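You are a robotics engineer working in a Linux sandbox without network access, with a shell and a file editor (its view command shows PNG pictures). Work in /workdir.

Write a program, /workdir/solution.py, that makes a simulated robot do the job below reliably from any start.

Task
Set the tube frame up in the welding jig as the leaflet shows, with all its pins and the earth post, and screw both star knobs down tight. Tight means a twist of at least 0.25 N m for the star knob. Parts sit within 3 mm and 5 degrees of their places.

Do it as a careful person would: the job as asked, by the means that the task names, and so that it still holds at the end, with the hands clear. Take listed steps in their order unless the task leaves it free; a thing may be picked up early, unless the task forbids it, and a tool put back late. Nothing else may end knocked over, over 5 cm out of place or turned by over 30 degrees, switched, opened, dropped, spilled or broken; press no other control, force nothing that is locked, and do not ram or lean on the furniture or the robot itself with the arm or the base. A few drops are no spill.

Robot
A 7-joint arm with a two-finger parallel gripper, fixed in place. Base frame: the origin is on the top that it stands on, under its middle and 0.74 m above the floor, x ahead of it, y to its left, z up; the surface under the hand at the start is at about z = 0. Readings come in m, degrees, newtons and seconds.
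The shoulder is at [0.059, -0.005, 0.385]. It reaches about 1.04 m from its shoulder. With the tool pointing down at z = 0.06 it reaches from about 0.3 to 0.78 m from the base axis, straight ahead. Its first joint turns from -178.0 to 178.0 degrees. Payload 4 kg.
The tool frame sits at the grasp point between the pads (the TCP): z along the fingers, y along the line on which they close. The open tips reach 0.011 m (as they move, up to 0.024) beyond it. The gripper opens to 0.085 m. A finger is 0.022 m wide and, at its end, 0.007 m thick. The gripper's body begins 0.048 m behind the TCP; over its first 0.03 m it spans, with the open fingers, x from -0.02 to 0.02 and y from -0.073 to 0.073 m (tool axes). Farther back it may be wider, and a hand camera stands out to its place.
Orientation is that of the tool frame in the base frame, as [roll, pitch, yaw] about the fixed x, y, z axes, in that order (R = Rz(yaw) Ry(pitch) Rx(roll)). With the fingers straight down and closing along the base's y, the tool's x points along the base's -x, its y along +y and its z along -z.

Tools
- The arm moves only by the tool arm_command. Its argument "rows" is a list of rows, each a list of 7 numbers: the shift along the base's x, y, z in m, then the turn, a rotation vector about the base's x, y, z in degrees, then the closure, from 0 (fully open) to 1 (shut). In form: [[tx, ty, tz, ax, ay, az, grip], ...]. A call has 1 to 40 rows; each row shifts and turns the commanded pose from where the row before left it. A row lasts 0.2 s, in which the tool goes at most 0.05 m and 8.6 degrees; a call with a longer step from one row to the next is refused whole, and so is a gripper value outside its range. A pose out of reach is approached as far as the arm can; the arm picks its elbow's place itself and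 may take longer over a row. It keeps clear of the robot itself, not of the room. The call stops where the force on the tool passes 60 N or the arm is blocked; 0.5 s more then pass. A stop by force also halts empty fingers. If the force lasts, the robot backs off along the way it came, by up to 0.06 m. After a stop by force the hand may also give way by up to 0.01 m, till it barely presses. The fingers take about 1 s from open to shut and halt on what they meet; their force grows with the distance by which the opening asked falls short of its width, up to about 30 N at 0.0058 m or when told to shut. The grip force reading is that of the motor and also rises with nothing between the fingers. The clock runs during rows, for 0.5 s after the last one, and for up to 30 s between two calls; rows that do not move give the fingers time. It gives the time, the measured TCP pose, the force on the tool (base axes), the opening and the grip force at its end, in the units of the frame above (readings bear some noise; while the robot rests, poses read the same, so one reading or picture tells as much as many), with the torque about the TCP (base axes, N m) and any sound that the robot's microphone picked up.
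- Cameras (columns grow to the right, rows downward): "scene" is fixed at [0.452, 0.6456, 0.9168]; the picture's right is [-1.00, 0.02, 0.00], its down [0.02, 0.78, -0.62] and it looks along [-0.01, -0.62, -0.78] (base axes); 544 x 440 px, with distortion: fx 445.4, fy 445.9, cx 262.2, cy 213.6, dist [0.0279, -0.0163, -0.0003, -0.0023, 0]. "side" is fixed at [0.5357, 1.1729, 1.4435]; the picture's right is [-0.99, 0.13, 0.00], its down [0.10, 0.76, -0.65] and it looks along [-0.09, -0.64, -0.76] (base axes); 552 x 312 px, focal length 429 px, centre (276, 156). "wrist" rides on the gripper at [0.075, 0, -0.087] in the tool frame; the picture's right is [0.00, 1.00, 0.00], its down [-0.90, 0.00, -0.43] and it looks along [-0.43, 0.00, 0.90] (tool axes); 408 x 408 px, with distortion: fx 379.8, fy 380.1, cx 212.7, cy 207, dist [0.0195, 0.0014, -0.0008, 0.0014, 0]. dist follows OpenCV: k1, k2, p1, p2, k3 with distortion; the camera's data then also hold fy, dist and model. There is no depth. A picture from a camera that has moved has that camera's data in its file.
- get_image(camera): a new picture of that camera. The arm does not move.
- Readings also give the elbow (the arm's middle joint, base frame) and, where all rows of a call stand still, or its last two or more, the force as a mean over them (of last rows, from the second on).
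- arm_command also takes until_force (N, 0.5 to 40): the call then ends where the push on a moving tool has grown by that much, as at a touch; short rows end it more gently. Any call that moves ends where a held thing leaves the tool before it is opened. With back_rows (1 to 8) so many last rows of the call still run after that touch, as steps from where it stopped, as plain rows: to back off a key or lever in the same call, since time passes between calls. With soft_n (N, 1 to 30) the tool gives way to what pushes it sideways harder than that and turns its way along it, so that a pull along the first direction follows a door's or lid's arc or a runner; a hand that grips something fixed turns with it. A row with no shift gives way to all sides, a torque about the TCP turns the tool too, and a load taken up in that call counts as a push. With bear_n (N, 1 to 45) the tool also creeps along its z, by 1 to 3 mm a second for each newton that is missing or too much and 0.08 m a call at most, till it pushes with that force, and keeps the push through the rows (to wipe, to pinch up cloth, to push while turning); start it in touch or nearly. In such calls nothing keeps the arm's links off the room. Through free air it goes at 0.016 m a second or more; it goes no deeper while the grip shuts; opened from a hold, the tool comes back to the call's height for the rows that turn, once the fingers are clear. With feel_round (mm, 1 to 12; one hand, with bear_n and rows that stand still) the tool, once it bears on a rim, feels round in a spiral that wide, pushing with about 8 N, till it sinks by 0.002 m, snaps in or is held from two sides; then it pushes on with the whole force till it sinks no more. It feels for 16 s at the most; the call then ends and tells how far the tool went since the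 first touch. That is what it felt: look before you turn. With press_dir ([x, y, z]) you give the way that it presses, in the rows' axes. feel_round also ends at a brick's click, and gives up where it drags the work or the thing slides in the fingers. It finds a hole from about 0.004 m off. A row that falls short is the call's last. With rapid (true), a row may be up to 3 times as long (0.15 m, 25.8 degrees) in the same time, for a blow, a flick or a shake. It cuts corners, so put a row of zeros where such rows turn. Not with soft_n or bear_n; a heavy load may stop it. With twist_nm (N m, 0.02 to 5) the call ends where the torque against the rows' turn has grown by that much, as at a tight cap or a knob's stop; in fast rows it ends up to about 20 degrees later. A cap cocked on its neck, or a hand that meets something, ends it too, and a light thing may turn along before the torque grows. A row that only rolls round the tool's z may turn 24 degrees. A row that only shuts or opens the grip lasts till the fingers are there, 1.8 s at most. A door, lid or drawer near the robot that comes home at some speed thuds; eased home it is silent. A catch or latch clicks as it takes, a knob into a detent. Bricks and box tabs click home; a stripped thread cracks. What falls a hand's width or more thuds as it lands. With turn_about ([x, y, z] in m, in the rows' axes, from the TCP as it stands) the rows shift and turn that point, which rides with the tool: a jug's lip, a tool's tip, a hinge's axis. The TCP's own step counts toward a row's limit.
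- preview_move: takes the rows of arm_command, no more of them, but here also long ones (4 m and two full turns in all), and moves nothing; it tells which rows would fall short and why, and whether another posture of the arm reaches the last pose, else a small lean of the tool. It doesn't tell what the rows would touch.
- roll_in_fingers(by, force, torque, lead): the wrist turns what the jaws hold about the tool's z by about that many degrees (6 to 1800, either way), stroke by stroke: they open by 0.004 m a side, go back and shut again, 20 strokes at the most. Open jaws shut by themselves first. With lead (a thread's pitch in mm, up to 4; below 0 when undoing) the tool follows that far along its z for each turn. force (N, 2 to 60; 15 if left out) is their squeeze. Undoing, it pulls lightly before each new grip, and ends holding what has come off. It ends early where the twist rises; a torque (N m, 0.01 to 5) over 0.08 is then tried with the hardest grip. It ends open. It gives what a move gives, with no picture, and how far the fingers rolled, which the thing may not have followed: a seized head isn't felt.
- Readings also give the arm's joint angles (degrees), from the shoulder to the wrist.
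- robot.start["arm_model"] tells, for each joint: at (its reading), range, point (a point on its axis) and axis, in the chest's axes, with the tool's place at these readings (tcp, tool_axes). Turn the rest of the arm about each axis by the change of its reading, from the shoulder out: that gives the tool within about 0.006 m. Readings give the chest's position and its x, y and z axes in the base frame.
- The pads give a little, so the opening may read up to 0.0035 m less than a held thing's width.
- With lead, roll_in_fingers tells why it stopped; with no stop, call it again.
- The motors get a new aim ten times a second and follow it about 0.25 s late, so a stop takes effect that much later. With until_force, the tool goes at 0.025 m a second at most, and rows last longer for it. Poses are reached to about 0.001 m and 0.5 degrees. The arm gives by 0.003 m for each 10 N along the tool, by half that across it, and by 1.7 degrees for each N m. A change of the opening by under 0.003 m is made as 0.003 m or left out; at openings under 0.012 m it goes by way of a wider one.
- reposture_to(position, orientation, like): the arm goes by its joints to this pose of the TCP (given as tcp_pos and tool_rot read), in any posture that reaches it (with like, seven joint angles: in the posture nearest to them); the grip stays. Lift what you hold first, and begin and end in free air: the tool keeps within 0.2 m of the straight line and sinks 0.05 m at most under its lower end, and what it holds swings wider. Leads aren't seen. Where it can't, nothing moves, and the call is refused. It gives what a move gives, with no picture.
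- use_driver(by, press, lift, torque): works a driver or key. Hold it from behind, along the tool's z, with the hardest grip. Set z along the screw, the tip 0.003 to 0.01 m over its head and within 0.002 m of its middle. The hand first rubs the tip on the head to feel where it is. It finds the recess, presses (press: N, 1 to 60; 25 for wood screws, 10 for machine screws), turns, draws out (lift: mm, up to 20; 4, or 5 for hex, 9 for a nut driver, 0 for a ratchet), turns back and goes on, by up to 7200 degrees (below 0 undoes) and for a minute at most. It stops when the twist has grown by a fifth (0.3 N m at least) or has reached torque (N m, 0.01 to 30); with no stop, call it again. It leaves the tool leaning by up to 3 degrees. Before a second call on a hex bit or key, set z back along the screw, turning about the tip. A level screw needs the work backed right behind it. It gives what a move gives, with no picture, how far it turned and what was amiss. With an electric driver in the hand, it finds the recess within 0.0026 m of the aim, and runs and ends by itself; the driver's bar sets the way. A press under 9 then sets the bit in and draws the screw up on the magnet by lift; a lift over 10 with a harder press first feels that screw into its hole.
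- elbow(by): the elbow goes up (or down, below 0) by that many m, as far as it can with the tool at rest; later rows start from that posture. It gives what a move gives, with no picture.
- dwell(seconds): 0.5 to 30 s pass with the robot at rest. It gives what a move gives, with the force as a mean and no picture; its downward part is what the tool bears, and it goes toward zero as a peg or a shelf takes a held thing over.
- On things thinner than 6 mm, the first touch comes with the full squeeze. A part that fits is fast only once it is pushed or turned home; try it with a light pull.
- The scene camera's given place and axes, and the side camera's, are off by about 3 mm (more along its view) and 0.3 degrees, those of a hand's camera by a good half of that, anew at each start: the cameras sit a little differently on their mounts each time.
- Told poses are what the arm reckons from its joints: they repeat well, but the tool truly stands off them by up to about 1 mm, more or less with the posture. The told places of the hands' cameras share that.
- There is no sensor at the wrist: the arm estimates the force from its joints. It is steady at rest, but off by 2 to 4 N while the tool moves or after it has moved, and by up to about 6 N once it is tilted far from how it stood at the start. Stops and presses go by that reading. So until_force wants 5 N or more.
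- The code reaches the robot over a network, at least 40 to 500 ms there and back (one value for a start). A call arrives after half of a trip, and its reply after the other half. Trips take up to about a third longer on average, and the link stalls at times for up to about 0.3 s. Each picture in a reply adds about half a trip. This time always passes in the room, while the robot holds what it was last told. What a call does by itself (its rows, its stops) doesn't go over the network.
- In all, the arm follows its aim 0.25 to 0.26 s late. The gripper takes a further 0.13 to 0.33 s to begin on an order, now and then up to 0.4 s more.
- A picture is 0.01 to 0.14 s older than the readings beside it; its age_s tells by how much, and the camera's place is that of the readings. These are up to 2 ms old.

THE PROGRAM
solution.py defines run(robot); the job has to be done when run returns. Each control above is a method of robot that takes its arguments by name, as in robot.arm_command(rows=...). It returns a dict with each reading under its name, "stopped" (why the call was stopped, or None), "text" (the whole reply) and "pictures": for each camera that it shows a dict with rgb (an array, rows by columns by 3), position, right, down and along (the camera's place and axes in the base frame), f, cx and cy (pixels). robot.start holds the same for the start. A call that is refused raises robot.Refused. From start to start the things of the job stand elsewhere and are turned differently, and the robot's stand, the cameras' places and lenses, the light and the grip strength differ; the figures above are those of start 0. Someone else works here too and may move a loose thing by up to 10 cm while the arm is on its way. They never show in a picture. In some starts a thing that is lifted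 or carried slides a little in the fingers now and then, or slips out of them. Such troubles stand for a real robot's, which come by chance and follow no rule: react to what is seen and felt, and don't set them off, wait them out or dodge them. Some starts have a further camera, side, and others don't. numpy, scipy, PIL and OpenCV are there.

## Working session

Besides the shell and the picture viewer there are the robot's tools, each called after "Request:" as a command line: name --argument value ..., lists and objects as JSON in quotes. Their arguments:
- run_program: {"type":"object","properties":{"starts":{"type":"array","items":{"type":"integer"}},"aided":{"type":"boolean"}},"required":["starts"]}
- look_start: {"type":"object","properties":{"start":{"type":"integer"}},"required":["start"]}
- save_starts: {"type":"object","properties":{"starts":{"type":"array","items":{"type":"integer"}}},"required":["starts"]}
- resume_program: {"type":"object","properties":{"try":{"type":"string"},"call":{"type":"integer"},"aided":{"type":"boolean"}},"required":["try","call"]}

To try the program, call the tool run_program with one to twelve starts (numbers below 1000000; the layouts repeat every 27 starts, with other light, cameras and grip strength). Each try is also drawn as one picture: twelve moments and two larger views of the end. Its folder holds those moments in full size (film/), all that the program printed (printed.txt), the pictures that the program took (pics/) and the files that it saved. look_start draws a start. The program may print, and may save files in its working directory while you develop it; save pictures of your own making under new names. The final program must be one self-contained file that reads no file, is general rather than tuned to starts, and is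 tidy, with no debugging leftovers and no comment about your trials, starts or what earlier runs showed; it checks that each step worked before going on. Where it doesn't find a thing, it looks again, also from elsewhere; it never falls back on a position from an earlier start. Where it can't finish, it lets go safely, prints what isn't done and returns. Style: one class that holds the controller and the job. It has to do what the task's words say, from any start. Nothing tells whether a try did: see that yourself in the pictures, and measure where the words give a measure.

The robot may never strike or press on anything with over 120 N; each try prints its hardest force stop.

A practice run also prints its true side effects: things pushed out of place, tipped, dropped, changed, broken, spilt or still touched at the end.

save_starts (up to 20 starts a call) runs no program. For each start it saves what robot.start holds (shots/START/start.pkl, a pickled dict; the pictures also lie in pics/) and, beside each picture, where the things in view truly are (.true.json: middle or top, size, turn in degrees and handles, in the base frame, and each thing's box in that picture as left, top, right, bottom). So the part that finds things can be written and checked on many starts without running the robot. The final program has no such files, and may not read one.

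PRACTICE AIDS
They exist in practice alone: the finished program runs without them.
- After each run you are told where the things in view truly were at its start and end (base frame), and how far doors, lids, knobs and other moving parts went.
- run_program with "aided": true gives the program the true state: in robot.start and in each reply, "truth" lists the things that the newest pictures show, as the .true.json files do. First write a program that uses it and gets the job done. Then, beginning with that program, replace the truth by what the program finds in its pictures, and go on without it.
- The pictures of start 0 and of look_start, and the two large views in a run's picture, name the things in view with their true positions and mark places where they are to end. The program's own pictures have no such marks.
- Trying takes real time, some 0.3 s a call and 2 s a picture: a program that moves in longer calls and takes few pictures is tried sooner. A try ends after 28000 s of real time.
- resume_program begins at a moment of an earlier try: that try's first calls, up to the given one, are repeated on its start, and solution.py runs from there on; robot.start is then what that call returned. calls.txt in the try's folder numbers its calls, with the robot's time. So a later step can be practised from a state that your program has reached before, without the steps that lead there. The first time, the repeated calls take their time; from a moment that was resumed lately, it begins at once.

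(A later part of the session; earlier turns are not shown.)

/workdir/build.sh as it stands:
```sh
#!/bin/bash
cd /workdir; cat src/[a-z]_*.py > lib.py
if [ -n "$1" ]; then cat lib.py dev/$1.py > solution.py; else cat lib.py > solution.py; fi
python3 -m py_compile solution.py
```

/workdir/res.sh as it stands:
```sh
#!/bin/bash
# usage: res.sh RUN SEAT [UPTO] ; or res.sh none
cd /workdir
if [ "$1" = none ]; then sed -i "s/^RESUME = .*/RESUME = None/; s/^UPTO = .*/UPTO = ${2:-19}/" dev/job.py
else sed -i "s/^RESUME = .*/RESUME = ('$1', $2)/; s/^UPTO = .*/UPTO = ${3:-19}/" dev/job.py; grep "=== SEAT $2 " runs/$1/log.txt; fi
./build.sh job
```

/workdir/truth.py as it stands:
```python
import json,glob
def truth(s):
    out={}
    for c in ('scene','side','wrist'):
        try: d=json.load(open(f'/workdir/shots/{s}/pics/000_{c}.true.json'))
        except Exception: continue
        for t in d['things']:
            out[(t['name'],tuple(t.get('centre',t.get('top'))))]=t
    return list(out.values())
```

```bash
cd /workdir; cat src/g_plan.py src/h_handle.py src/z_job.py; cat off.py brief.py
```

```text
    # ------------------------------------------------------------------ planning

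    def base_of(self, thing):
        """The level frame under the middle of a resting thing."""
        return thing.pose @ invert(self.resting(thing.kind, thing.attitude))

    @staticmethod
    def likewise(kind, attitude):
        """The turns about the vertical after which a resting part is the same to the fingers."""
        if kind in MITRED or attitude == "lying":
            return [0]
        if kind == "knob":
            return np.arange(LOBES) * 360 / LOBES + 90
        return range(0, 360, 15 if kind in PROFILES else 180)

    def grips(self, kind, attitude):
        """Ways to grip a resting part, the liked ones first: cost, width, tool pose over its base."""
        width, places, lows = GRIPS[kind, attitude]
        tip, found = self.tip_reach(width * MM), []
        tilts = (0, 5, -5, 10, -10, 17, -17, 24, -24, 31, -31, 38, -38, 45, -45, 52, -52, 59)
        own = self.solids(kind, self.resting(kind, attitude))
        body = self.hand_balls(width * MM + 0.008)
        body = body[body[:, 3] > 0]
        for (rank, place), (depth, low), yaw, tilt in itertools.product(
                enumerate(places), enumerate(lows), (0, 180), tilts):
            corner = -np.clip(tilt / 5, -9, 9) * MM
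            rise = (0.011 - abs(corner)) * math.sin(math.radians(abs(tilt)))
            tool = pose((place * MM, 0, low * MM + rise), yaw, -tilt, 180) @ pose((-corner, 0, -tip))
            end_unseen = kind in ("short", "cross") and place * tool[0, 0] <= 0
            cost = 0.25 * ((rank + 1) // 2) + 0.8 * depth + (tilt / 22) ** 2 + end_unseen
            cost += 0.3 * (tilt != 0) + 0.01 * max(-tilt, 0)
            if kind == "knob":
                cost += abs(tilt)
            if abs(tilt) < 20 or self.clearance(tool, body, own, False)[0] > 0:
                found.append((cost, width * MM, tool))
        return sorted(found, key=lambda grip: grip[0])

    def strain(self, tool):
        """How awkward the arm is at a tool pose and when it hovers over it."""
        key = tool.round(3).tobytes()
        if key not in self.ease:
            costs = [self.easiest(shifted(tool, UP * rise))[1] for rise in (0, HOVER)]
            self.ease[key] = max(cost[0] if len(cost) else np.inf for cost in costs)
        return self.ease[key]

    def way_in(self, tools, costs, width, margins, solids, bound):
        """The cheapest of some tool poses that the hand can come down to: cost, index, opening."""
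        tools, costs = np.array(tools), np.array(costs, float)
        lifted = tools + pose(UP * HOVER) - np.eye(4)
        options = np.nonzero(self.in_reach(tools) & self.in_reach(lifted) & (costs < bound))[0]
        if len(options):
            options = options[self.clearance(tools[options], self.hand_balls(width), []) > 0.001]
        best = None
        for index in options:
            if costs[index] >= bound:
                continue
            cost = costs[index] + self.strain(tools[index]) / 2
            path = [shifted(tools[index], UP * rise * MM) for rise in (0, 7, 15, 25, 40, 60, 85)]
            for rank, margin in enumerate(margins):
                if cost + 0.3 * rank ** 1.5 < bound:
                    room = self.clearance(path, self.hand_balls(width + 2 * margin * MM), solids, False).min()
                    total = cost + 0.3 * rank ** 1.5 + 300 * max(0, 0.006 - room)
                    if room > 0.0005 and total < bound:
                        best, bound = (total, index, width + 2 * margin * MM), total
        return best

    def way_out(self, thing, tool, width, solids):
        """Tool poses that take a gripped part up from where it rests, round any overhang."""
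        load = self.load_balls(thing.kind, invert(tool) @ thing.pose)
        balls = np.vstack([self.hand_balls(width), load])
        outward = bearing(thing.pose[:3, 3] - self.shoulder)
        slides = [(rise, heading(outward + side) * length) for length in (0.03, 0.06, 0.09, 0.12)
                  for rise in (0.032, 0.004) for side in (0, 30, -30, 60, -60, 90, -90)]
        for rise, slide in [(HOVER / 2, 0 * UP)] + slides:
            corners = [UP * 0.003, UP * rise, UP * rise + slide, UP * HOVER + slide]
            path = [shifted(tool, shift) for a, b in itertools.pairwise(corners) for shift in np.linspace(a, b, 7)]
            room = self.clearance(path, balls, solids, False)
            if room.min() >= min(room[0] - 0.0005, 0.005) and self.in_reach(path).all():
                return [shifted(tool, shift) for shift in corners[1 if slide.any() else 3:]]
        return None

    def plan_move(self, thing, goals, bound=np.inf):
        """The cheapest way to bring a part to one of some goals, given as cost and pose, or None."""
        solids = self.obstacles([thing])
        bare = self.obstacles([thing] + [other for other in self.things if thing.racked and other.kind == "rack"], False)
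        rest, best = self.resting(thing.kind, thing.attitude), None
        bases = [self.base_of(thing) @ pose(yaw=turn) for turn in self.likewise(thing.kind, thing.attitude)]
        for cost, width, grip in self.grips(thing.kind, thing.attitude):
            if cost >= bound:
                break
            pick = self.way_in([base @ grip for base in bases], [cost] * len(bases), width,
                               (9, 6, 4, 2.5), solids, bound)
            if pick is None:
                continue
            in_hand = invert(grip) @ rest
            place = self.way_in([goal @ invert(in_hand) for _, goal in goals],
                                [pick[0] + extra for extra, _ in goals], width, (4, 2.5), solids, bound)
            if place is None:
                continue
            tool = bases[pick[1]] @ grip
            lift = self.way_out(thing, tool, width, bare)
            if lift is not None:
                bound = place[0]
                best = Record(cost=bound, thing=thing, tool=tool, width=width, opening=pick[2], lift=lift,
                              in_hand=in_hand, goal=goals[place[1]][1], release=place[2], seat=None)
        return best

    def plan_seating(self, thing, seat, bound=np.inf):
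        """A way to bring a part straight to its seat. A pin may be let go a little above it."""
        seated = self.jig.pose @ seat.pose
        turns = range(0, 360, 15) if thing.kind in PROFILES else self.likewise(thing.kind, "upright")
        drops = (0, 3, 6, 9) if thing.kind in ("pin", "post") else (0,)
        if thing.attitude == "inverted" or (thing.kind, thing.attitude) == ("knob", "lying"):
            return None
        goals = [(0.4 * drop, shifted(seated @ pose(yaw=turn), UP * drop * MM)) for drop in drops for turn in turns]
        plan = self.plan_move(thing, goals, bound)
        if plan is not None:
            plan.seat = seat
        return plan

    def free_spots(self, thing, attitude):
        """The part as it might rest at clear, handy spots of the table, the best first."""
        cells = self.grid(self.jig.pose, (-0.9, -0.7), (0.9, 0.7), 0.03, self.level).reshape(-1, 3)
        reach = norm((cells - self.shoulder)[:, :2])
        cells = cells[self.on_table(cells, 0.07) & (reach > 0.3) & (reach < 0.66)]
        solids, skin = self.obstacles([thing]), self.skin(thing.kind)
        rest = self.resting(thing.kind, attitude)
        found = []
        for turn in (0, 45, -45, 90, -90, 180) if attitude == "lying" or thing.kind in BLOCKS else (0,):
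            frames = np.array([pose(cell, bearing(cell - self.shoulder) + 180 + turn) @ rest for cell in cells])
            balls = np.vstack([np.c_[skin[::3], np.zeros(len(skin[::3]))], (*skin.mean(0), 0.05)])
            room = np.min([self.clearance(frames + pose(UP * rise) - np.eye(4), balls, solids, False)
                           for rise in (0, 0.06)], 0)
            costs = 40 * (0.05 - room) + 3 * norm(cells - thing.pose[:3, 3]) + abs(turn) / 200
            found += [(cost, frame) for cost, frame in zip(costs[room > 0], frames[room > 0])]
        spots = []
        for _, frame in sorted(found, key=lambda entry: entry[0]):
            if sum(norm(frame[:3, 3] - spot.pose[:3, 3]) < 0.09 for spot in spots) < 2 and len(spots) < 14:
                spots.append(Record(**{**vars(thing), "attitude": attitude, "pose": frame, "racked": False}))
        return spots

    def plan_shift(self, thing, attitude, seat, depth):
        """A way to set a part down on the table so that it can be taken on from there."""
        for spot in self.free_spots(thing, attitude):
            turns = range(0, 360, 15) if thing.kind in PROFILES and attitude != "lying" else (0,)
            plan = self.plan_move(thing, [(0, spot.pose @ pose(yaw=turn)) for turn in turns])
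            if plan is None:
                continue
            known = self.things
            self.things = [spot if other is thing else other for other in known]
            onward = self.plan_seating(spot, seat) or self.plan_turning(spot, seat, depth - 1)
            self.things = known
            if onward is not None:
                plan.spot, plan.cost = spot, plan.cost + onward.cost + 2
                return plan
        return None

    def plan_turning(self, thing, seat, depth=2):
        """A way to bring a part a quarter turn nearer to upright."""
        if thing.attitude == "upright" or depth < 1:
            return None
        return self.plan_shift(thing, "upright" if thing.attitude == "lying" else "lying", seat, depth)

    def plan(self, parts, seat):
        """The best next move towards a seat for one of some parts: straight there, or to the table."""
        best = None
        for part in sorted(parts, key=lambda part: norm(part.pose[:3, 3] - self.jig.pose[:3, 3])):
            if best is None or best.cost > 1.5:
                best = self.plan_seating(part, seat, best.cost - 0.2 if best else 12) or best
        for part in parts:
            if best is None or best.cost > 4:
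                other = self.plan_turning(part, seat) or self.plan_shift(part, part.attitude, seat, 3)
                if other is not None and (best is None or other.cost < best.cost):
                    best = other
        return best

    # ------------------------------------------------------------------ handling parts

    def loose(self, kind):
        return [thing for thing in self.things if thing.kind == kind and thing.seat is None]

    def fetch(self, seat):
        """Picks up a part for a seat, after a last look from just above it. Returns the plan for it."""
        plan = self.plan(self.loose(seat.kind), seat)
        for _ in range(5):
            if plan is None:
                raise Setback("found no way to grip it")
            thing = plan.thing
            self.set_gap(plan.opening)
            self.travel(shifted(plan.tool, UP * HOVER))
            before, attitude = thing.pose, thing.attitude
            if not self.relocate(thing, self.snap(), 0.03):
                raise Setback("it is no longer where it was")
            thing.doubt = 0.0005
            if thing.kind in PROFILES and attitude != "lying":
                turn = bearing(before[:, 0]) - bearing(thing.pose[:, 0])
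                turn -= wrap(turn * LOBES) / LOBES if thing.kind == "knob" else 0
                thing.pose = pose(thing.pose[:3, 3], turn) @ pose(-thing.pose[:3, 3]) @ thing.pose
            change = thing.pose @ invert(before)
            moved = norm(carry(thing.pose, self.skin(thing.kind)) - carry(before, self.skin(thing.kind))).max()
            if thing.attitude == attitude and (moved < 0.004 or thing.kind == "knob" and moved < 0.009):
                plan.tool, plan.lift = change @ plan.tool, [change @ tool for tool in plan.lift]
                self.pick(plan)
                return plan
            plan = self.plan([thing], seat)
        raise Setback("it does not stay put")

    def pick(self, plan):
        """Comes down on a part from above it, grips it and lifts it."""
        self.line(shifted(plan.tool, UP * 0.06))
        if not self.feel_to(plan.tool):
            raise Setback("the fingers met something on the way down")
        in_hand = invert(self.tool) @ plan.tool @ plan.in_hand
        self.set_gap(0)
        self.things = [thing for thing in self.things if thing is not plan.thing]
        self.held = Record(kind=plan.thing.kind, in_hand=self.centred(in_hand, plan.in_hand), width=plan.width)
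        self.check_grip()
        for tool in plan.lift:
            self.line(tool, step=0.015)
        self.check_grip()

    @staticmethod
    def centred(in_hand, planned):
        """A part's pose in the hand once the pads have squared and centred it."""
        off = twist_of(in_hand @ invert(planned))
        return twisted(off * (1, 0, 1, 0, 1, 0)) @ planned

    def check_grip(self):
        if not -0.0045 < self.gap - self.held.width < 0.002:
            raise Setback("it is not between the fingers")

    def check_hold(self, view):
        """Measures how the held part sits between the fingers, where it may have slid or swung."""
        held = self.held
        pads = pose((0, 0, self.tip_reach(self.gap) - 0.007))
        slips = np.array(list(itertools.product(range(-8, 9), range(-8, 9), range(-15, 16, 3))))
        swings = {turn: pose(pitch=turn) @ invert(pads) @ held.in_hand for turn in set(slips[:, 2])}
        frames = np.array([shifted(pads, (x * MM, 0, z * MM)) @ swings[turn] for x, z, turn in slips])
        merit = self.likeness(held.kind, view.tool @ frames, [view], held=True) - norm(slips * (4, 4, 3)) / 1000
        loose = leeway(0.6, 0.2, 0.4, 0.1, 0.6, 0.1, invert(held.in_hand) @ pads)
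        frame = self.fit(held.kind, view.tool @ frames[np.argmax(merit)], [view], loose, held=True,
                         reaches=(2, 2, 1.5, 1, 1), expected=view.tool @ held.in_hand)
        held.in_hand = invert(view.tool) @ frame

    def jig_in(self, view):
        """The jig's pose as one close view shows it, which takes out the arm's own errors there."""
        before = [thing for thing in self.things if thing.seat is not None]
        solids = [solid - (0, 0, 0, 0.002) for thing in before for solid in self.solids(thing.kind, thing.pose)]
        if self.held:
            solids += [solid - (0, 0, 0, 0.002) for solid in self.solids(self.held.kind, view.tool @ self.held.in_hand)]
        arm = leeway(0.7, 0.7, 0.7, 0.05, 0.05, 0.15, invert(self.jig.pose) @ view.tool)
        return self.fit("jig", self.jig.pose, [view], arm, solids)

    def put(self, plan):
        """Carries the held part to its goal and lets go of it there."""
        self.travel(shifted(plan.goal @ invert(self.held.in_hand), UP * HOVER))
        self.check_grip()
        self.line(shifted(plan.goal @ invert(self.held.in_hand), UP * PEEK))
        view = self.snap()
        self.check_hold(view)
        goal = plan.goal if plan.seat is None else self.jig_in(view) @ invert(self.jig.pose) @ plan.goal
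        thing = plan.thing
        if plan.seat is None:
            self.feel_to(shifted(goal @ invert(self.held.in_hand), -UP * 0.001))
        else:
            tools = [goal @ pose(np.multiply(offset, MM), pitch=pitch) @ invert(self.held.in_hand)
                     for *offset, pitch in ENTRIES[thing.kind]]
            self.line(tools[0])
            lag = (self.aim[:3, :3] - self.tool[:3, :3]) @ self.held.in_hand[:3, 3]
            self.feel_to(*[shifted(tool, lag) for tool in tools], force=20)
        short = (self.tool @ self.held.in_hand)[2, 3] - goal[2, 3]
        if plan.seat is not None and thing.kind == "knob":
            self.screw()
        elif short > 0.006:
            raise Setback(f"it stopped {short / MM:.0f} mm short of its place")
        self.set_gap(plan.release)
        self.held = None
        if plan.seat is None:
            thing.pose, thing.attitude = plan.goal, plan.spot.attitude
        else:
            thing.pose, thing.attitude = self.jig.pose @ plan.seat.pose, "upright"
        thing.seat, thing.racked, thing.doubt = plan.seat, False, 0.0
        self.things.append(thing)
        self.line(shifted(self.aim, UP * HOVER))

    def screw(self):
        for _ in range(4):
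            self.note(self.robot.roll_in_fingers(by=1800, force=25, torque=0.4, lead=PITCH / MM))
            if self.reading["stopped"]:
                break

    def inspect(self, thing):
        """Looks whether a part lies in its seat. If not, it counts as loose again."""
        seat, thing.seat = thing.seat, None
        views = [self.snap()]
        if thing.kind == "long":
            views = self.look_round([self.vantages(thing.pose[:3, 3], 0.36, without=self.things)]) or views
        jig = self.jig_in(views[0])
        seen = self.settle(thing.kind, "upright", jig @ seat.pose, views)
        off = twist_of(invert(jig @ seat.pose) @ seen.pose)
        thing.pose, thing.score = self.jig.pose @ invert(jig) @ seen.pose, seen.score
        thing.seat = seat
        return True

    def recover(self):
        """Frees the hand after a setback and looks at what has become of the things round it."""
        place = self.tool[:3, 3]
        if self.held and self.gap > 0.005:
            raise Setback("still holding")
        self.held = None
        self.set_gap(max(self.gap, 0.03))
        if place[2] < self.level + 0.11:
            self.line(shifted(self.aim, UP * HOVER))
        self.set_gap(FULL_GAP)
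        self.look_again(place)
    # ------------------------------------------------------------------ the job

    def __init__(self, robot):
        self.robot = robot
        self.note(robot.start)
        self.closure = self.level = 0.0
        self.things, self.ease = [], {}
        self.dice = np.random.default_rng(0)
        self.held = self.table = self.jig = None
        self.mount = self.told_mount = invert(self.tool) @ self.told_camera(robot.start["pictures"]["wrist"])
        self.learn_arm()
        self.calibrated = False
        self.first_view = self.make_view(robot.start["pictures"]["wrist"], True)

    @staticmethod
    def seats():
        """The parts' places in the jig, in the order of the leaflet."""
        def seat(kind, x, y, z=0.0, yaw=0):
            return Record(kind=kind, pose=pose((x, y, z), yaw), part=None)

        tube, bar = BLOCKS["long"][2], BLOCKS["bar"][2]
        return ([seat("pin", *hole, -SHANK) for hole in np.vstack([OUTER_PINS, INNER_PINS])]
                + [seat("long", 0, 0.075, yaw=0), seat("long", 0, -0.075, yaw=180),
                   seat("short", 0.125, 0, yaw=-90), seat("short", -0.125, 0, yaw=90),
                   seat("cross", 0.075, 0, yaw=90), seat("cross", -0.075, 0, yaw=90)]
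                + [seat("bar", *stud, tube, 90) for stud in STUDS]
                + [seat("knob", *stud, tube + bar) for stud in STUDS]
                + [seat("post", *EARTH_HOLE, -SHANK)])

    def install(self, seat):
        """Brings a part to its seat, with as many moves and fresh starts as that takes."""
        for _ in range(8):
            try:
                plan = self.fetch(seat)
                self.put(plan)
                if plan.seat is not None and self.inspect(plan.thing):
                    return
            except Setback as setback:
                print(f"{seat.kind}: {setback}")
                self.recover()
        raise Setback(f"the {seat.kind} did not get to its place")
import importlib, numpy as np, cv2, pickle, json, glob
from lib import *
import lib
from geo import start
from truth import truth
np.set_printoptions(precision=4,suppress=True,linewidth=200)
class Fake:
    class Refused(Exception): pass
    def __init__(s,k): s.start=start(k)
def setter(k): return JigSetter(Fake(k))
J=json.load(open('/workdir/jigs.json'))
def staged(s):
    j=setter(s); x,y,t=J[str(s)]; jig=pose((x,y,0.04),t)
    j.jig=Record(kind='jig',pose=jig,doubt=0.); j.things=[j.jig]
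    j.table=j.box((-0.64,-0.415,-1),(0.64,0.455,2),jig)
    j.reading=dict(j.reading)
    def repose(tool,q): j.reading['joint angles']=q; j.aim=j.tool=tool; j.hops+=1; return True
    j.repose=repose; j.hops=0
    return j
def surveyed(path,cal=True):
    import re
    k=int(re.search(r'start(\d+)',path).group(1))%27
    j=setter(k); d=pickle.load(open(f'/workdir/runs/{path}/survey.pkl','rb'))
    j.told_mount=d['mount']; j.jig=Record(kind='jig',pose=d['jig'],doubt=0.); j.things=[j.jig]; j.table=d['table']
    for v in d['views']+d['fixed']:
        v.rgb=v.rgb.astype(np.float32); v.slopes=v.classes=None; v.open=j.finger_mask(v)
    if cal: j.calibrate(d['views']); j.learn_wood(d['views'])
    return j,d['views'],d['fixed'],k
def draw(j,v,items,sc=2,crop=None,held=False):
    im=cv2.resize(v.rgb[...,::-1].astype(np.uint8),None,fx=sc,fy=sc,interpolation=cv2.INTER_CUBIC)
    for kind,f in items:
        p,_=j.shown_edges(v,kind,f,(),held)
        for u in j.project(v,carry(f,p)):
            cv2.circle(im,tuple(np.round((u*sc+(sc-1)/2)*4).astype(int)),2,(0,255,0),-1,cv2.LINE_AA,2)
    if crop is not None:
        u=j.project(v,np.array(crop[0])); r=int(crop[1]*sc)
        im=cv2.getRectSubPix(im,(2*r,2*r),(float(np.clip(u[0]*sc,0,im.shape[1]-1)),float(np.clip(u[1]*sc,0,im.shape[0]-1))))
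    return im
def pic(j,path,gap=0.0852):
    p=json.load(open(path[:-4]+'.json')); p['rgb']=cv2.imread(path)[...,::-1].copy(); j.gap=gap
    return j.make_view(p,'wrist' in path)
def stocked(path):
    j,V,F,k=surveyed(path,False); d=pickle.load(open(f'/workdir/runs/{path}/survey.pkl','rb'))
    j.things=d['things']; j.jig=j.things[0]; j.mount_error=d['error']; j.wood=d['wood']; j.calibrated=True; j.level=j.jig.pose[2,3]-JIG_SIZE[2]
    j.reading=dict(j.reading); j.hops=0
    def repose(tool,q): j.reading['joint angles']=q; j.aim=j.tool=tool; j.hops+=1; return True
    j.repose=repose
    return j,V,F,k
def loadview(run,n):
    v=pickle.load(open(f'/workdir/runs/{run}/view{n:03d}.pkl','rb')); v.rgb=v.rgb.astype(np.float32); v.slopes=v.classes=None; return v
def loadck(run,n):
    import re
    j=JigSetter.__new__(JigSetter); st,seats,i,c=pickle.load(open(f'/workdir/runs/{run}/ck{n:02d}.pkl','rb')); vars(j).update(st); j.jig.seat=None
    return j,seats
def tw(T): t = twist_of(T); return np.r_[t[:3] * 1000, np.degrees(t[3:])]
def top(j,size=460,c=(0.35,0.1),span=1.3):
    im=np.full((size,size,3),255,np.uint8)
    px=lambda p:np.round(np.c_[size/2-(p[:,1]-c[1])*size/span,size/2-(p[:,0]-c[0])*size/span]).astype(np.int32)
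    for t in j.things:
        if t.kind=='unseen': continue
        cv2.polylines(im,[cv2.convexHull(px(carry(t.pose,j.skin(t.kind))))],True,(0,0,0) if t.seat is None else (0,150,0),1)
    return im
import sys,re
# usage: brief.py RUN [from_seat [to_seat]] : short log
run=sys.argv[1]; a=int(sys.argv[2]) if len(sys.argv)>2 else 0; b=int(sys.argv[3]) if len(sys.argv)>3 else 99
on=False; L=open(f'/workdir/runs/{run}/log.txt').read().split('\n')
for i,l in enumerate(L):
    m=re.match(r'=== SEAT (\d+)',l)
    if m: on=a<=int(m.group(1))<=b
    if not on or l.startswith('      e') or l.startswith('  ') and not l.startswith('   REF') and not l.startswith('      '): continue
    if l.startswith(' #'):
        if 'STOP' in l or "'until_force': 20" in l or 'roll' in l or 'feel_round' in l:
            l=re.sub(r"'d': \[.*?\]",'',l); l=re.sub(r'-> \[.*?\] \[.*?\]','',l); l=l.replace('arm_com','').replace("'until_force'",'uf').replace('stopped in','').replace('the force on the','')[:110]+(L[i+1][5:] if L[i+1].startswith('      e') else '')
        else: continue
    print(re.sub(r' +',' ',l.replace('array','').replace("'",''))[:int(sys.argv[4]) if len(sys.argv)>4 else 170])
```

```bash
cd /workdir; ./res.sh none 19; ls runs | tail -8; du -sh runs; df -h /workdir | tail -1
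```

```text
014_start3
015_start24
015_start3
015_start9
016_start24
017_start24
017_start3
017_start9
953M	runs
/dev/vda        252G  2.4G   79G   3% /
```

Request:
run_program --starts '[2,4,10]'

```text
start 2: the program ran to its end; ended at 459 s after 191 calls; force stops 0; side effects: jig pin0 is still touched; picture: runs/018_start2/film.png
truly, at the start (base frame, m): short mitred tube middle [0.328, -0.218, 0.013], turned 2.0 degrees; long mitred tube middle [0.388, -0.082, 0.013], turned -11.0 degrees; cross tube middle [0.56, -0.256, 0.013], turned -73.0 degrees; clamp bar middle [0.408, 0.397, 0.006], turned 33.0 degrees; short mitred tube middle [0.165, -0.253, 0.013], turned 58.0 degrees; long mitred tube middle [0.376, -0.161, 0.013], turned -2.0 degrees; cross tube middle [0.413, -0.334, 0.013], turned -55.0 degrees; clamp bar middle [0.147, 0.416, 0.006], turned 171.0 degrees; stop pin middle [0.575, 0.503, 0.02], turned -92.0 degrees; stop pin middle [0.18, 0.229, 0.02], turned -115.0 degrees; stop pin middle [0.466, 0.639, 0.02], turned -153.0 degrees; stop pin middle [0.337, 0.654, 0.02], turned -65.0 degrees; stop pin middle [0.189, 0.349, 0.02], turned 108.0 degrees; stop pin middle [0.267, 0.339, 0.02], turned 42.0 degrees; stop pin middle [0.271, 0.388, 0.02], turned 114.0 degrees; stop pin middle [0.54, 0.553, 0.02], turned -96.0 degrees
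truly, at the end (base frame, m): short mitred tube middle [0.328, -0.218, 0.013], turned 2.0 degrees; long mitred tube middle [0.388, -0.082, 0.013], turned -11.0 degrees; cross tube middle [0.56, -0.256, 0.013], turned -73.0 degrees; clamp bar middle [0.408, 0.397, 0.006], turned 33.0 degrees; short mitred tube middle [0.165, -0.253, 0.013], turned 58.0 degrees; long mitred tube middle [0.376, -0.161, 0.013], turned -2.0 degrees; cross tube middle [0.413, -0.334, 0.013], turned -55.0 degrees; clamp bar middle [0.147, 0.416, 0.006], turned 171.0 degrees; stop pin middle [0.321, 0.296, 0.059], turned -64.0 degrees; stop pin middle [0.32, 0.0, 0.042], turned 62.0 degrees; stop pin middle [0.32, 0.05, 0.042], turned -124.0 degrees; stop pin middle [0.42, 0.25, 0.042], turned -94.0 degrees; stop pin middle [0.22, 0.05, 0.042], turned 33.0 degrees; stop pin middle [0.32, 0.25, 0.042], turned -3.0 degrees; stop pin middle [0.22, 0.25, 0.042], turned 129.0 degrees; stop pin middle [0.42, 0.05, 0.042], turned -126.0 degrees
pin: it is not between the fingers
pin: it stopped 12 mm short of its place
FAILED at seat 7 <run_path>.Setback: still holding
real 627 calls 191

start 4: the program ran to its end; ended at 625 s after 288 calls; force stops 0; side effects: jig bar0 is still touched; picture: runs/018_start4/film.png
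truly, at the start (base frame, m): short mitred tube middle [0.337, -0.266, 0.013], turned -5.0 degrees; long mitred tube middle [0.464, -0.155, 0.013], turned 1.0 degrees; cross tube middle [0.46, -0.305, 0.013], turned -90.0 degrees; clamp bar middle [0.404, 0.321, 0.006], turned 6.0 degrees; short mitred tube middle [0.225, -0.391, 0.013], turned 115.0 degrees; long mitred tube middle [0.376, -0.205, 0.013], turned 0.0 degrees; cross tube middle [0.603, -0.311, 0.013], turned -137.0 degrees; clamp bar middle [0.397, 0.403, 0.006], turned 6.0 degrees; stop pin middle [0.16, 0.553, 0.02], turned 130.0 degrees; stop pin middle [0.267, 0.589, 0.02], turned 70.0 degrees; stop pin middle [0.482, 0.625, 0.02], turned 80.0 degrees; stop pin middle [0.063, 0.259, 0.02], turned 158.0 degrees; stop pin middle [0.131, 0.49, 0.02], turned -158.0 degrees; stop pin middle [0.107, 0.395, 0.02], turned -90.0 degrees; stop pin middle [0.611, 0.408, 0.02], turned -123.0 degrees; stop pin middle [0.564, 0.389, 0.02], turned 155.0 degrees
truly, at the end (base frame, m): short mitred tube middle [0.318, -0.025, 0.053], turned 0.0 degrees; long mitred tube middle [0.396, 0.1, 0.053], turned 90.0 degrees; cross tube middle [0.319, 0.025, 0.053], turned 0.0 degrees; clamp bar middle [0.32, 0.05, 0.094], turned 0.0 degrees; short mitred tube middle [0.32, 0.225, 0.053], turned -180.0 degrees; long mitred tube middle [0.244, 0.1, 0.053], turned -90.0 degrees; cross tube middle [0.32, 0.175, 0.053], turned 180.0 degrees; clamp bar middle [0.397, 0.403, 0.006], turned 6.0 degrees; stop pin middle [0.32, -0.05, 0.042], turned 25.0 degrees; stop pin middle [0.32, 0.2, 0.042], turned 40.0 degrees; stop pin middle [0.32, 0.25, 0.042], turned 66.0 degrees; stop pin middle [0.22, 0.0, 0.042], turned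 114.0 degrees; stop pin middle [0.32, 0.0, 0.042], turned 142.0 degrees; stop pin middle [0.22, 0.2, 0.042], turned -147.0 degrees; stop pin middle [0.42, 0.2, 0.042], turned -123.0 degrees; stop pin middle [0.42, 0.0, 0.042], turned 94.0 degrees
bar: it stopped 11 mm short of its place
FAILED at seat 14 <run_path>.Setback: still holding
real 776 calls 288

start 10: the program ran to its end; ended at 1166 s after 391 calls; force stops 0; side effects: none; picture: runs/018_start10/film.png
truly, at the start (base frame, m): short mitred tube middle [0.122, -0.247, 0.013], turned 97.0 degrees; long mitred tube middle [0.253, -0.074, 0.013], turned -4.0 degrees; cross tube middle [0.411, -0.279, 0.013], turned -101.0 degrees; clamp bar middle [0.335, 0.374, 0.006], turned -6.0 degrees; short mitred tube middle [0.276, -0.387, 0.013], turned -116.0 degrees; long mitred tube middle [0.315, -0.149, 0.013], turned 3.0 degrees; cross tube middle [0.496, -0.21, 0.013], turned 99.0 degrees; clamp bar middle [0.325, 0.451, 0.006], turned 13.0 degrees; stop pin middle [0.608, 0.455, 0.02], turned 59.0 degrees; stop pin middle [0.114, 0.544, 0.02], turned 126.0 degrees; stop pin middle [0.362, 0.658, 0.02], turned 174.0 degrees; stop pin middle [0.292, 0.671, 0.02], turned 141.0 degrees; stop pin middle [0.176, 0.557, 0.02], turned 75.0 degrees; stop pin middle [0.414, 0.3, 0.02], turned -131.0 degrees; stop pin middle [0.101, 0.466, 0.02], turned -5.0 degrees; stop pin middle [0.2, 0.688, 0.02], turned -141.0 degrees
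truly, at the end (base frame, m): short mitred tube middle [0.269, 0.025, 0.053], turned 0.0 degrees; long mitred tube middle [0.346, 0.15, 0.053], turned 90.0 degrees; cross tube middle [0.269, 0.225, 0.053], turned 0.0 degrees; clamp bar middle [0.27, 0.1, 0.071], turned 0.0 degrees; short mitred tube middle [0.27, 0.276, 0.053], turned 180.0 degrees; long mitred tube middle [0.194, 0.15, 0.053], turned -90.0 degrees; cross tube middle [0.269, 0.075, 0.053], turned 180.0 degrees; clamp bar middle [0.27, 0.2, 0.071], turned 0.0 degrees; stop pin middle [0.37, 0.25, 0.042], turned 58.0 degrees; stop pin middle [0.37, 0.05, 0.042], turned 35.0 degrees; stop pin middle [0.27, 0.25, 0.042], turned 159.0 degrees; stop pin middle [0.27, 0.05, 0.042], turned -144.0 degrees; stop pin middle [0.27, 0.3, 0.042], turned 134.0 degrees; stop pin middle [0.17, 0.25, 0.042], turned -40.0 degrees; stop pin middle [0.17, 0.05, 0.042], turned -51.0 degrees; stop pin middle [0.27, 0.0, 0.042], turned -141.0 degrees
real 1565 calls 391
```

```bash
cd /workdir; python3 brief.py 018_start10 14 18 700; echo; python3 brief.py 018_start4 14 14; python3 brief.py 018_start2 7 7
```

```text
=== SEAT 14 bar [50. 0. 25.] call 303
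PLAN 0.7s (bar, upright, ([335.39, 373.53, 1.15]), seat, cost 1.3, tilt, -5, -5, open 46, hand, ([ 1.51, -0. , 29.97]), 1)
RELOC 0.4s True bar upright [335.72 374. 1.15] yaw 173.7 score 1.47
PLAN 0.7s (bar, upright, ([335.72, 374. , 1.15]), seat, cost 1.3, tilt, -5, -5, open 46, hand, ([ 1.51, -0. , 29.97]), 1)
RELOC 0.3s True bar upright [336. 373.89 1.15] yaw 173.6 score 1.47
HOLD [-0.06 0.07 0.08 -0. -0.08 -0.03] like 0.54
JIG [-0.05 0.01 0.08 0. -0. -0.05]
 #318 t664 {uf: 20, } F [-1.2 -0.5 -5.3] gap 28.1 e [ 0.23 -0.05 0.8 ] [-0.11 -0.12 -0.16]
JIG [-0.01 -0.22 -0.26 0.01 0. -0.01]
INSPECT True bar [-0.19 -0.44 -0.17] score 0.70
=== SEAT 15 bar [-50. 0. 25.] call 321
PLAN 1.3s (bar, upright, ([325.41, 450.22, 1.15]), seat, cost 1.7, tilt, 0, 0, open 40, hand, ([42. , -0. , 26.62]), 1)
RELOC 0.2s True bar upright [325.63 450.62 1.15] yaw 12.7 score 1.37
HOLD [ 0.21 0.17 -0.11 0. -0.09 0.04] like 0.51
JIG [-0.13 -0.37 0.14 0.01 -0. -0.06]
 #333 t690 {uf: 20, } F [ 0.1 -1.9 -2.1] gap 28.1 e [ 0.21 -0.47 0.99] [-0.01 -0.01 -0.26]
JIG [-0.07 0.02 0.06 -0. 0. -0.05]
INSPECT True bar [-0.29 0. -0.13] score 0.64
=== SEAT 16 knob [50. 0. 37.] call 336
PLAN 0.9s (knob, upright, ([202.91, 354.36, 1.15]), seat, cost 5.5, tilt, -5, -5, open 55, hand, ([ 2.03, -0. , 35.03]), 1)
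RELOC 0.4s True knob upright [203.04 354.74 1.15] yaw -0.8 score 1.21
HOLD [-0.01 0.07 -0.22 0. -0.21 0. ] like 0.30
JIG [ 0.12 -0.13 0.01 0. 0. -0.05]
 #348 t716 {uf: 20, } F [-1.1 -1.6 10.1] gap 37.7 e [-0.31 -0.22 4.03] [-0.05 -0.21 0.01]
 #349 t788 roll_in {by: 1800, force: 25, torque: 0.4, lead: 1.5} F [-1.7 -1. -0.5] gap 56.4 q [ 59 
 time_s: 787.6 | tcp_pos: [0.2715, 0.099, 0.1216] | tool_rot: [-177.2, -3.1, 144.6] | ft_force: [-1.7, -1.0, -0.5] | mean force: [-2.23, -1.1, -0.51] | ft_torque: [0.16, -0.3, 0.18] | finger_gap: 0.0564 | gripper_force: 0.1 | joint angles: [58.8, 40.0, 50.0, 143.4, -68.7, 32.5, -164.1] | elbow: [0.209, 0.2301, 0.7041] | chest position: [0.0001, -0.0, 0.3846] | chest axes: [[1.0, 0.0, 0.0], [0.0, 1.0, 0.0], [0.0, 0.0, 1.0]] | fingers rolled: 950.0 | strokes: 6
 #350 t851 roll_in {by: 1800, force: 25, torque: 0.4, lead: 1.5} F [-1.9 -1.6 -1. ] gap 56.4 q [ 57 
 time_s: 851.3 | tcp_pos: [0.2718, 0.0997, 0.1213] | tool_rot: [-177.8, -2.9, 144.1] | ft_force: [-1.9, -1.6, -1.0] | mean force: [-2.35, -2.14, -0.98] | ft_torque: [0.1, -0.38, 0.11] | finger_gap: 0.0564 | gripper_force: 0.0 | joint angles: [57.2, 38.9, 47.6, 143.9, -69.6, 30.7, -164.0] | elbow: [0.2119, 0.2209, 0.709] | chest position: [0.0001, -0.0, 0.3846] | chest axes: [[1.0, 0.0, 0.0], [0.0, 1.0, 0.0], [0.0, 0.0, 1.0]] | fingers rolled: 720.0 | strokes: 5
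 #351 t911 roll_in {by: 1800, force: 25, torque: 0.4, lead: 1.5} F [-0.3 -0.9 0.6] gap 0.0 q [ 32 3
 time_s: 911.2 | tcp_pos: [0.278, 0.1032, 0.1275] | tool_rot: [177.3, 1.7, -62.3] | ft_force: [-0.3, -0.9, 0.6] | mean force: [-0.28, -0.89, 0.62] | ft_torque: [0.12, -0.15, 0.17] | finger_gap: 0.0 | gripper_force: 26.8 | joint angles: [31.8, 30.5, 11.4, 142.0, -33.7, 13.0, -50.9] | elbow: [0.245, 0.108, 0.7469] | chest position: [0.0001, -0.0, 0.3846] | chest axes: [[1.0, 0.0, 0.0], [0.0, 1.0, 0.0], [0.0, 0.0, 1.0]] | fingers rolled: 424.0 | strokes: 4 | stopped: the grip shut on nothing
JIG [-0.26 -0.31 0.15 0.01 0. -0.08]
INSPECT True knob [ 0.05 -0.15 2.46] score 0.55
=== SEAT 17 knob [-50. 0. 37.] call 354
PLAN 0.1s (knob, upright, ([118.25, 621.47, 1.15]), seat, cost 0.1, tilt, 0, 0, open 55, hand, ([ 0. , -0. , 34.21]), 1)
RELOC 0.4s True knob upright [117.03 622.14 1.15] yaw 35.0 score 1.48
HOLD [-0.12 0.01 -0.17 0. -0.15 -0. ] like 0.27
JIG [ 0.23 -0.08 -0.13 0. 0. -0.04]
 #368 t940 {uf: 20, } F [-2.2 -5.1 9. ] gap 37.2 e [-0.21 -0.18 4.24] [-0.1 -0.06 -0.1 ]
 #369 t1008 roll_in {by: 1800, force: 25, torque: 0.4, lead: 1.5} F [ 0.6 -2.5 -0.6] gap 55.6 q [ 76
 time_s: 1008.1 | tcp_pos: [0.2703, 0.2001, 0.1175] | tool_rot: [-179.7, -0.1, 169.7] | ft_force: [0.6, -2.5, -0.6] | mean force: [0.03, -2.52, -1.26] | ft_torque: [0.21, 0.0, 0.19] | finger_gap: 0.0556 | gripper_force: 0.2 | joint angles: [76.5, 40.7, 46.2, 136.8, -67.4, 30.5, -164.1] | elbow: [0.1319, 0.268, 0.701] | chest position: [0.0001, -0.0, 0.3846] | chest axes: [[1.0, 0.0, 0.0], [0.0, 1.0, 0.0], [0.0, 0.0, 1.0]] | fingers rolled: 970.0 | strokes: 6
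 #370 t1072 roll_in {by: 1800, force: 25, torque: 0.4, lead: 1.5} F [-0.8 -2.2 -2. ] gap 55.6 q [ 74
 time_s: 1072.0 | tcp_pos: [0.2709, 0.1997, 0.1148] | tool_rot: [179.6, -0.6, 169.7] | ft_force: [-0.8, -2.2, -2.0] | mean force: [-0.93, -2.52, -2.06] | ft_torque: [0.29, -0.25, 0.13] | finger_gap: 0.0556 | gripper_force: 0.0 | joint angles: [73.9, 40.3, 43.6, 137.0, -68.6, 29.3, -162.3] | elbow: [0.1431, 0.2631, 0.7029] | chest position: [0.0001, -0.0, 0.3846] | chest axes: [[1.0, 0.0, 0.0], [0.0, 1.0, 0.0], [0.0, 0.0, 1.0]] | fingers rolled: 720.0 | strokes: 5
 #371 t1129 roll_in {by: 1800, force: 25, torque: 0.4, lead: 1.5} F [-1.6 -0.9 1.4] gap 55.6 q [ 49 
 time_s: 1129.1 | tcp_pos: [0.2697, 0.2006, 0.1136] | tool_rot: [-179.2, 1.0, -46.0] | ft_force: [-1.6, -0.9, 1.4] | mean force: [-1.12, -1.12, 1.47] | ft_torque: [0.08, -0.31, 0.13] | finger_gap: 0.0556 | gripper_force: 0.1 | joint angles: [48.7, 34.0, 8.3, 137.0, -33.6, 10.2, -54.6] | elbow: [0.2199, 0.1739, 0.733] | chest position: [0.0001, -0.0, 0.3846] | chest axes: [[1.0, 0.0, 0.0], [0.0, 1.0, 0.0], [0.0, 0.0, 1.0]] | fingers rolled: 438.0 | strokes: 5 | stopped: the twist at the wrist rose to the torque asked for
JIG [-0.32 0.1 0.06 0. -0. -0.03]
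INSPECT True knob [ 0.01 -0.14 35.37] score 0.59
=== SEAT 18 post [150. 100. -18.] call 374
PLAN 3.0s (post, upright, ([332.05, 598.85, 1.15]), seat, cost 2.3, tilt, 0, 0, open 42, hand, ([ 0. , -0. , 44.41]), 1)
RELOC 0.4s True post upright [331.34 598.69 1.15] yaw -0.0 score 1.24
HOLD [ 0.03 0.12 0.16 0.01 -0.3 0. ] like 0.43
JIG [-0.1 0.19 -0.17 0. -0. 0. ]
 #388 t1163 {uf: 20, } F [ 0. -1.6 -0.3] gap 23.7 e [0.3 0.46 1.07] [-0.14 -0.17 0.05]
JIG [-0.12 -0.03 -0.02 0. -0. -0.03]
INSPECT True post [ 0.01 0.25 -0. ] score 0.61
SAID real 1565 calls 391


=== SEAT 14 bar [50. 0. 25.] call 276
PLAN 0.8s (bar, upright, ([403.52, 320.98, -0.6 ]), seat, cost 1.4, tilt, 0, 0, open 46, hand, ([-42. , -0. , 29.12]), 1)
RELOC 0.4s True bar upright [402.74 320.35 -0.6 ] yaw 6.1 score 1.62
HOLD [ 3.44 0.05 -0.11 -0. -1.66 0.02] like 0.59
JIG [-0.18 0.08 0.04 -0. 0. -0.01]
 #288 t624 {uf: 20, } F [ 2.1 0.3 -2.6] gap 28.1 STOP row 8: tool changed by as much as was asked; the c e [ 1.14 -0.06 12.43] [-0.2 0.06 -0.06]
SAID bar: it stopped 11 mm short of its place
Traceback (most recent call last):
<run_path>.Setback: it stopped 11 mm short of its place

During handling of the above exception, another exception occurred:

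Traceback (most recent call last):
<run_path>.Setback: still holding

SAID FAILED at seat 14 <run_path>.Setback: still holding
SAID real 776 calls 288

=== SEAT 7 pin [-150. 0. -18.] call 159
PLAN 44.7s (pin, inverted, ([506.71, 433.82, 39.83]), spot, cost 13.8, tilt, 59, -31, open 42, hand, ([16.96, 0. , 8.81]), 1)
RELOC 0.2s True pin inverted [505.96 433.85 39.83] yaw 180.0 score 1.42
HOLD [ 0.12 0.09 -0.09 -0. -0.65 0. ] like 0.48
PLAN 2.3s (pin, lying, ([320.12, 436.76, 12.83]), seat, cost 3.8, tilt, 24, -66, open 42, hand, ([27.93, -0. , 30.79]), 1)
RELOC 0.2s True pin lying [320.11 435.65 12.83] yaw -120.5 score 1.32
HOLD [ 2.5 -0.03 0.44 0. -0.27 -0. ] like 0.36
JIG [ 0.32 -0.07 -0.2 0.01 0.02 0.04]
 #191 t459 {uf: 20, } F [-3. -0.9 -1.4] gap 23.5 STOP row 7: tool changed by as much as was asked; the c e [ 0.18 0.46 13.39] [-0.22 0.1 0.05]
SAID pin: it stopped 12 mm short of its place
Traceback (most recent call last):
<run_path>.Setback: it stopped 12 mm short of its place

During handling of the above exception, another exception occurred:

Traceback (most recent call last):
<run_path>.Setback: still holding

SAID FAILED at seat 7 <run_path>.Setback: still holding
SAID real 627 calls 191
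```

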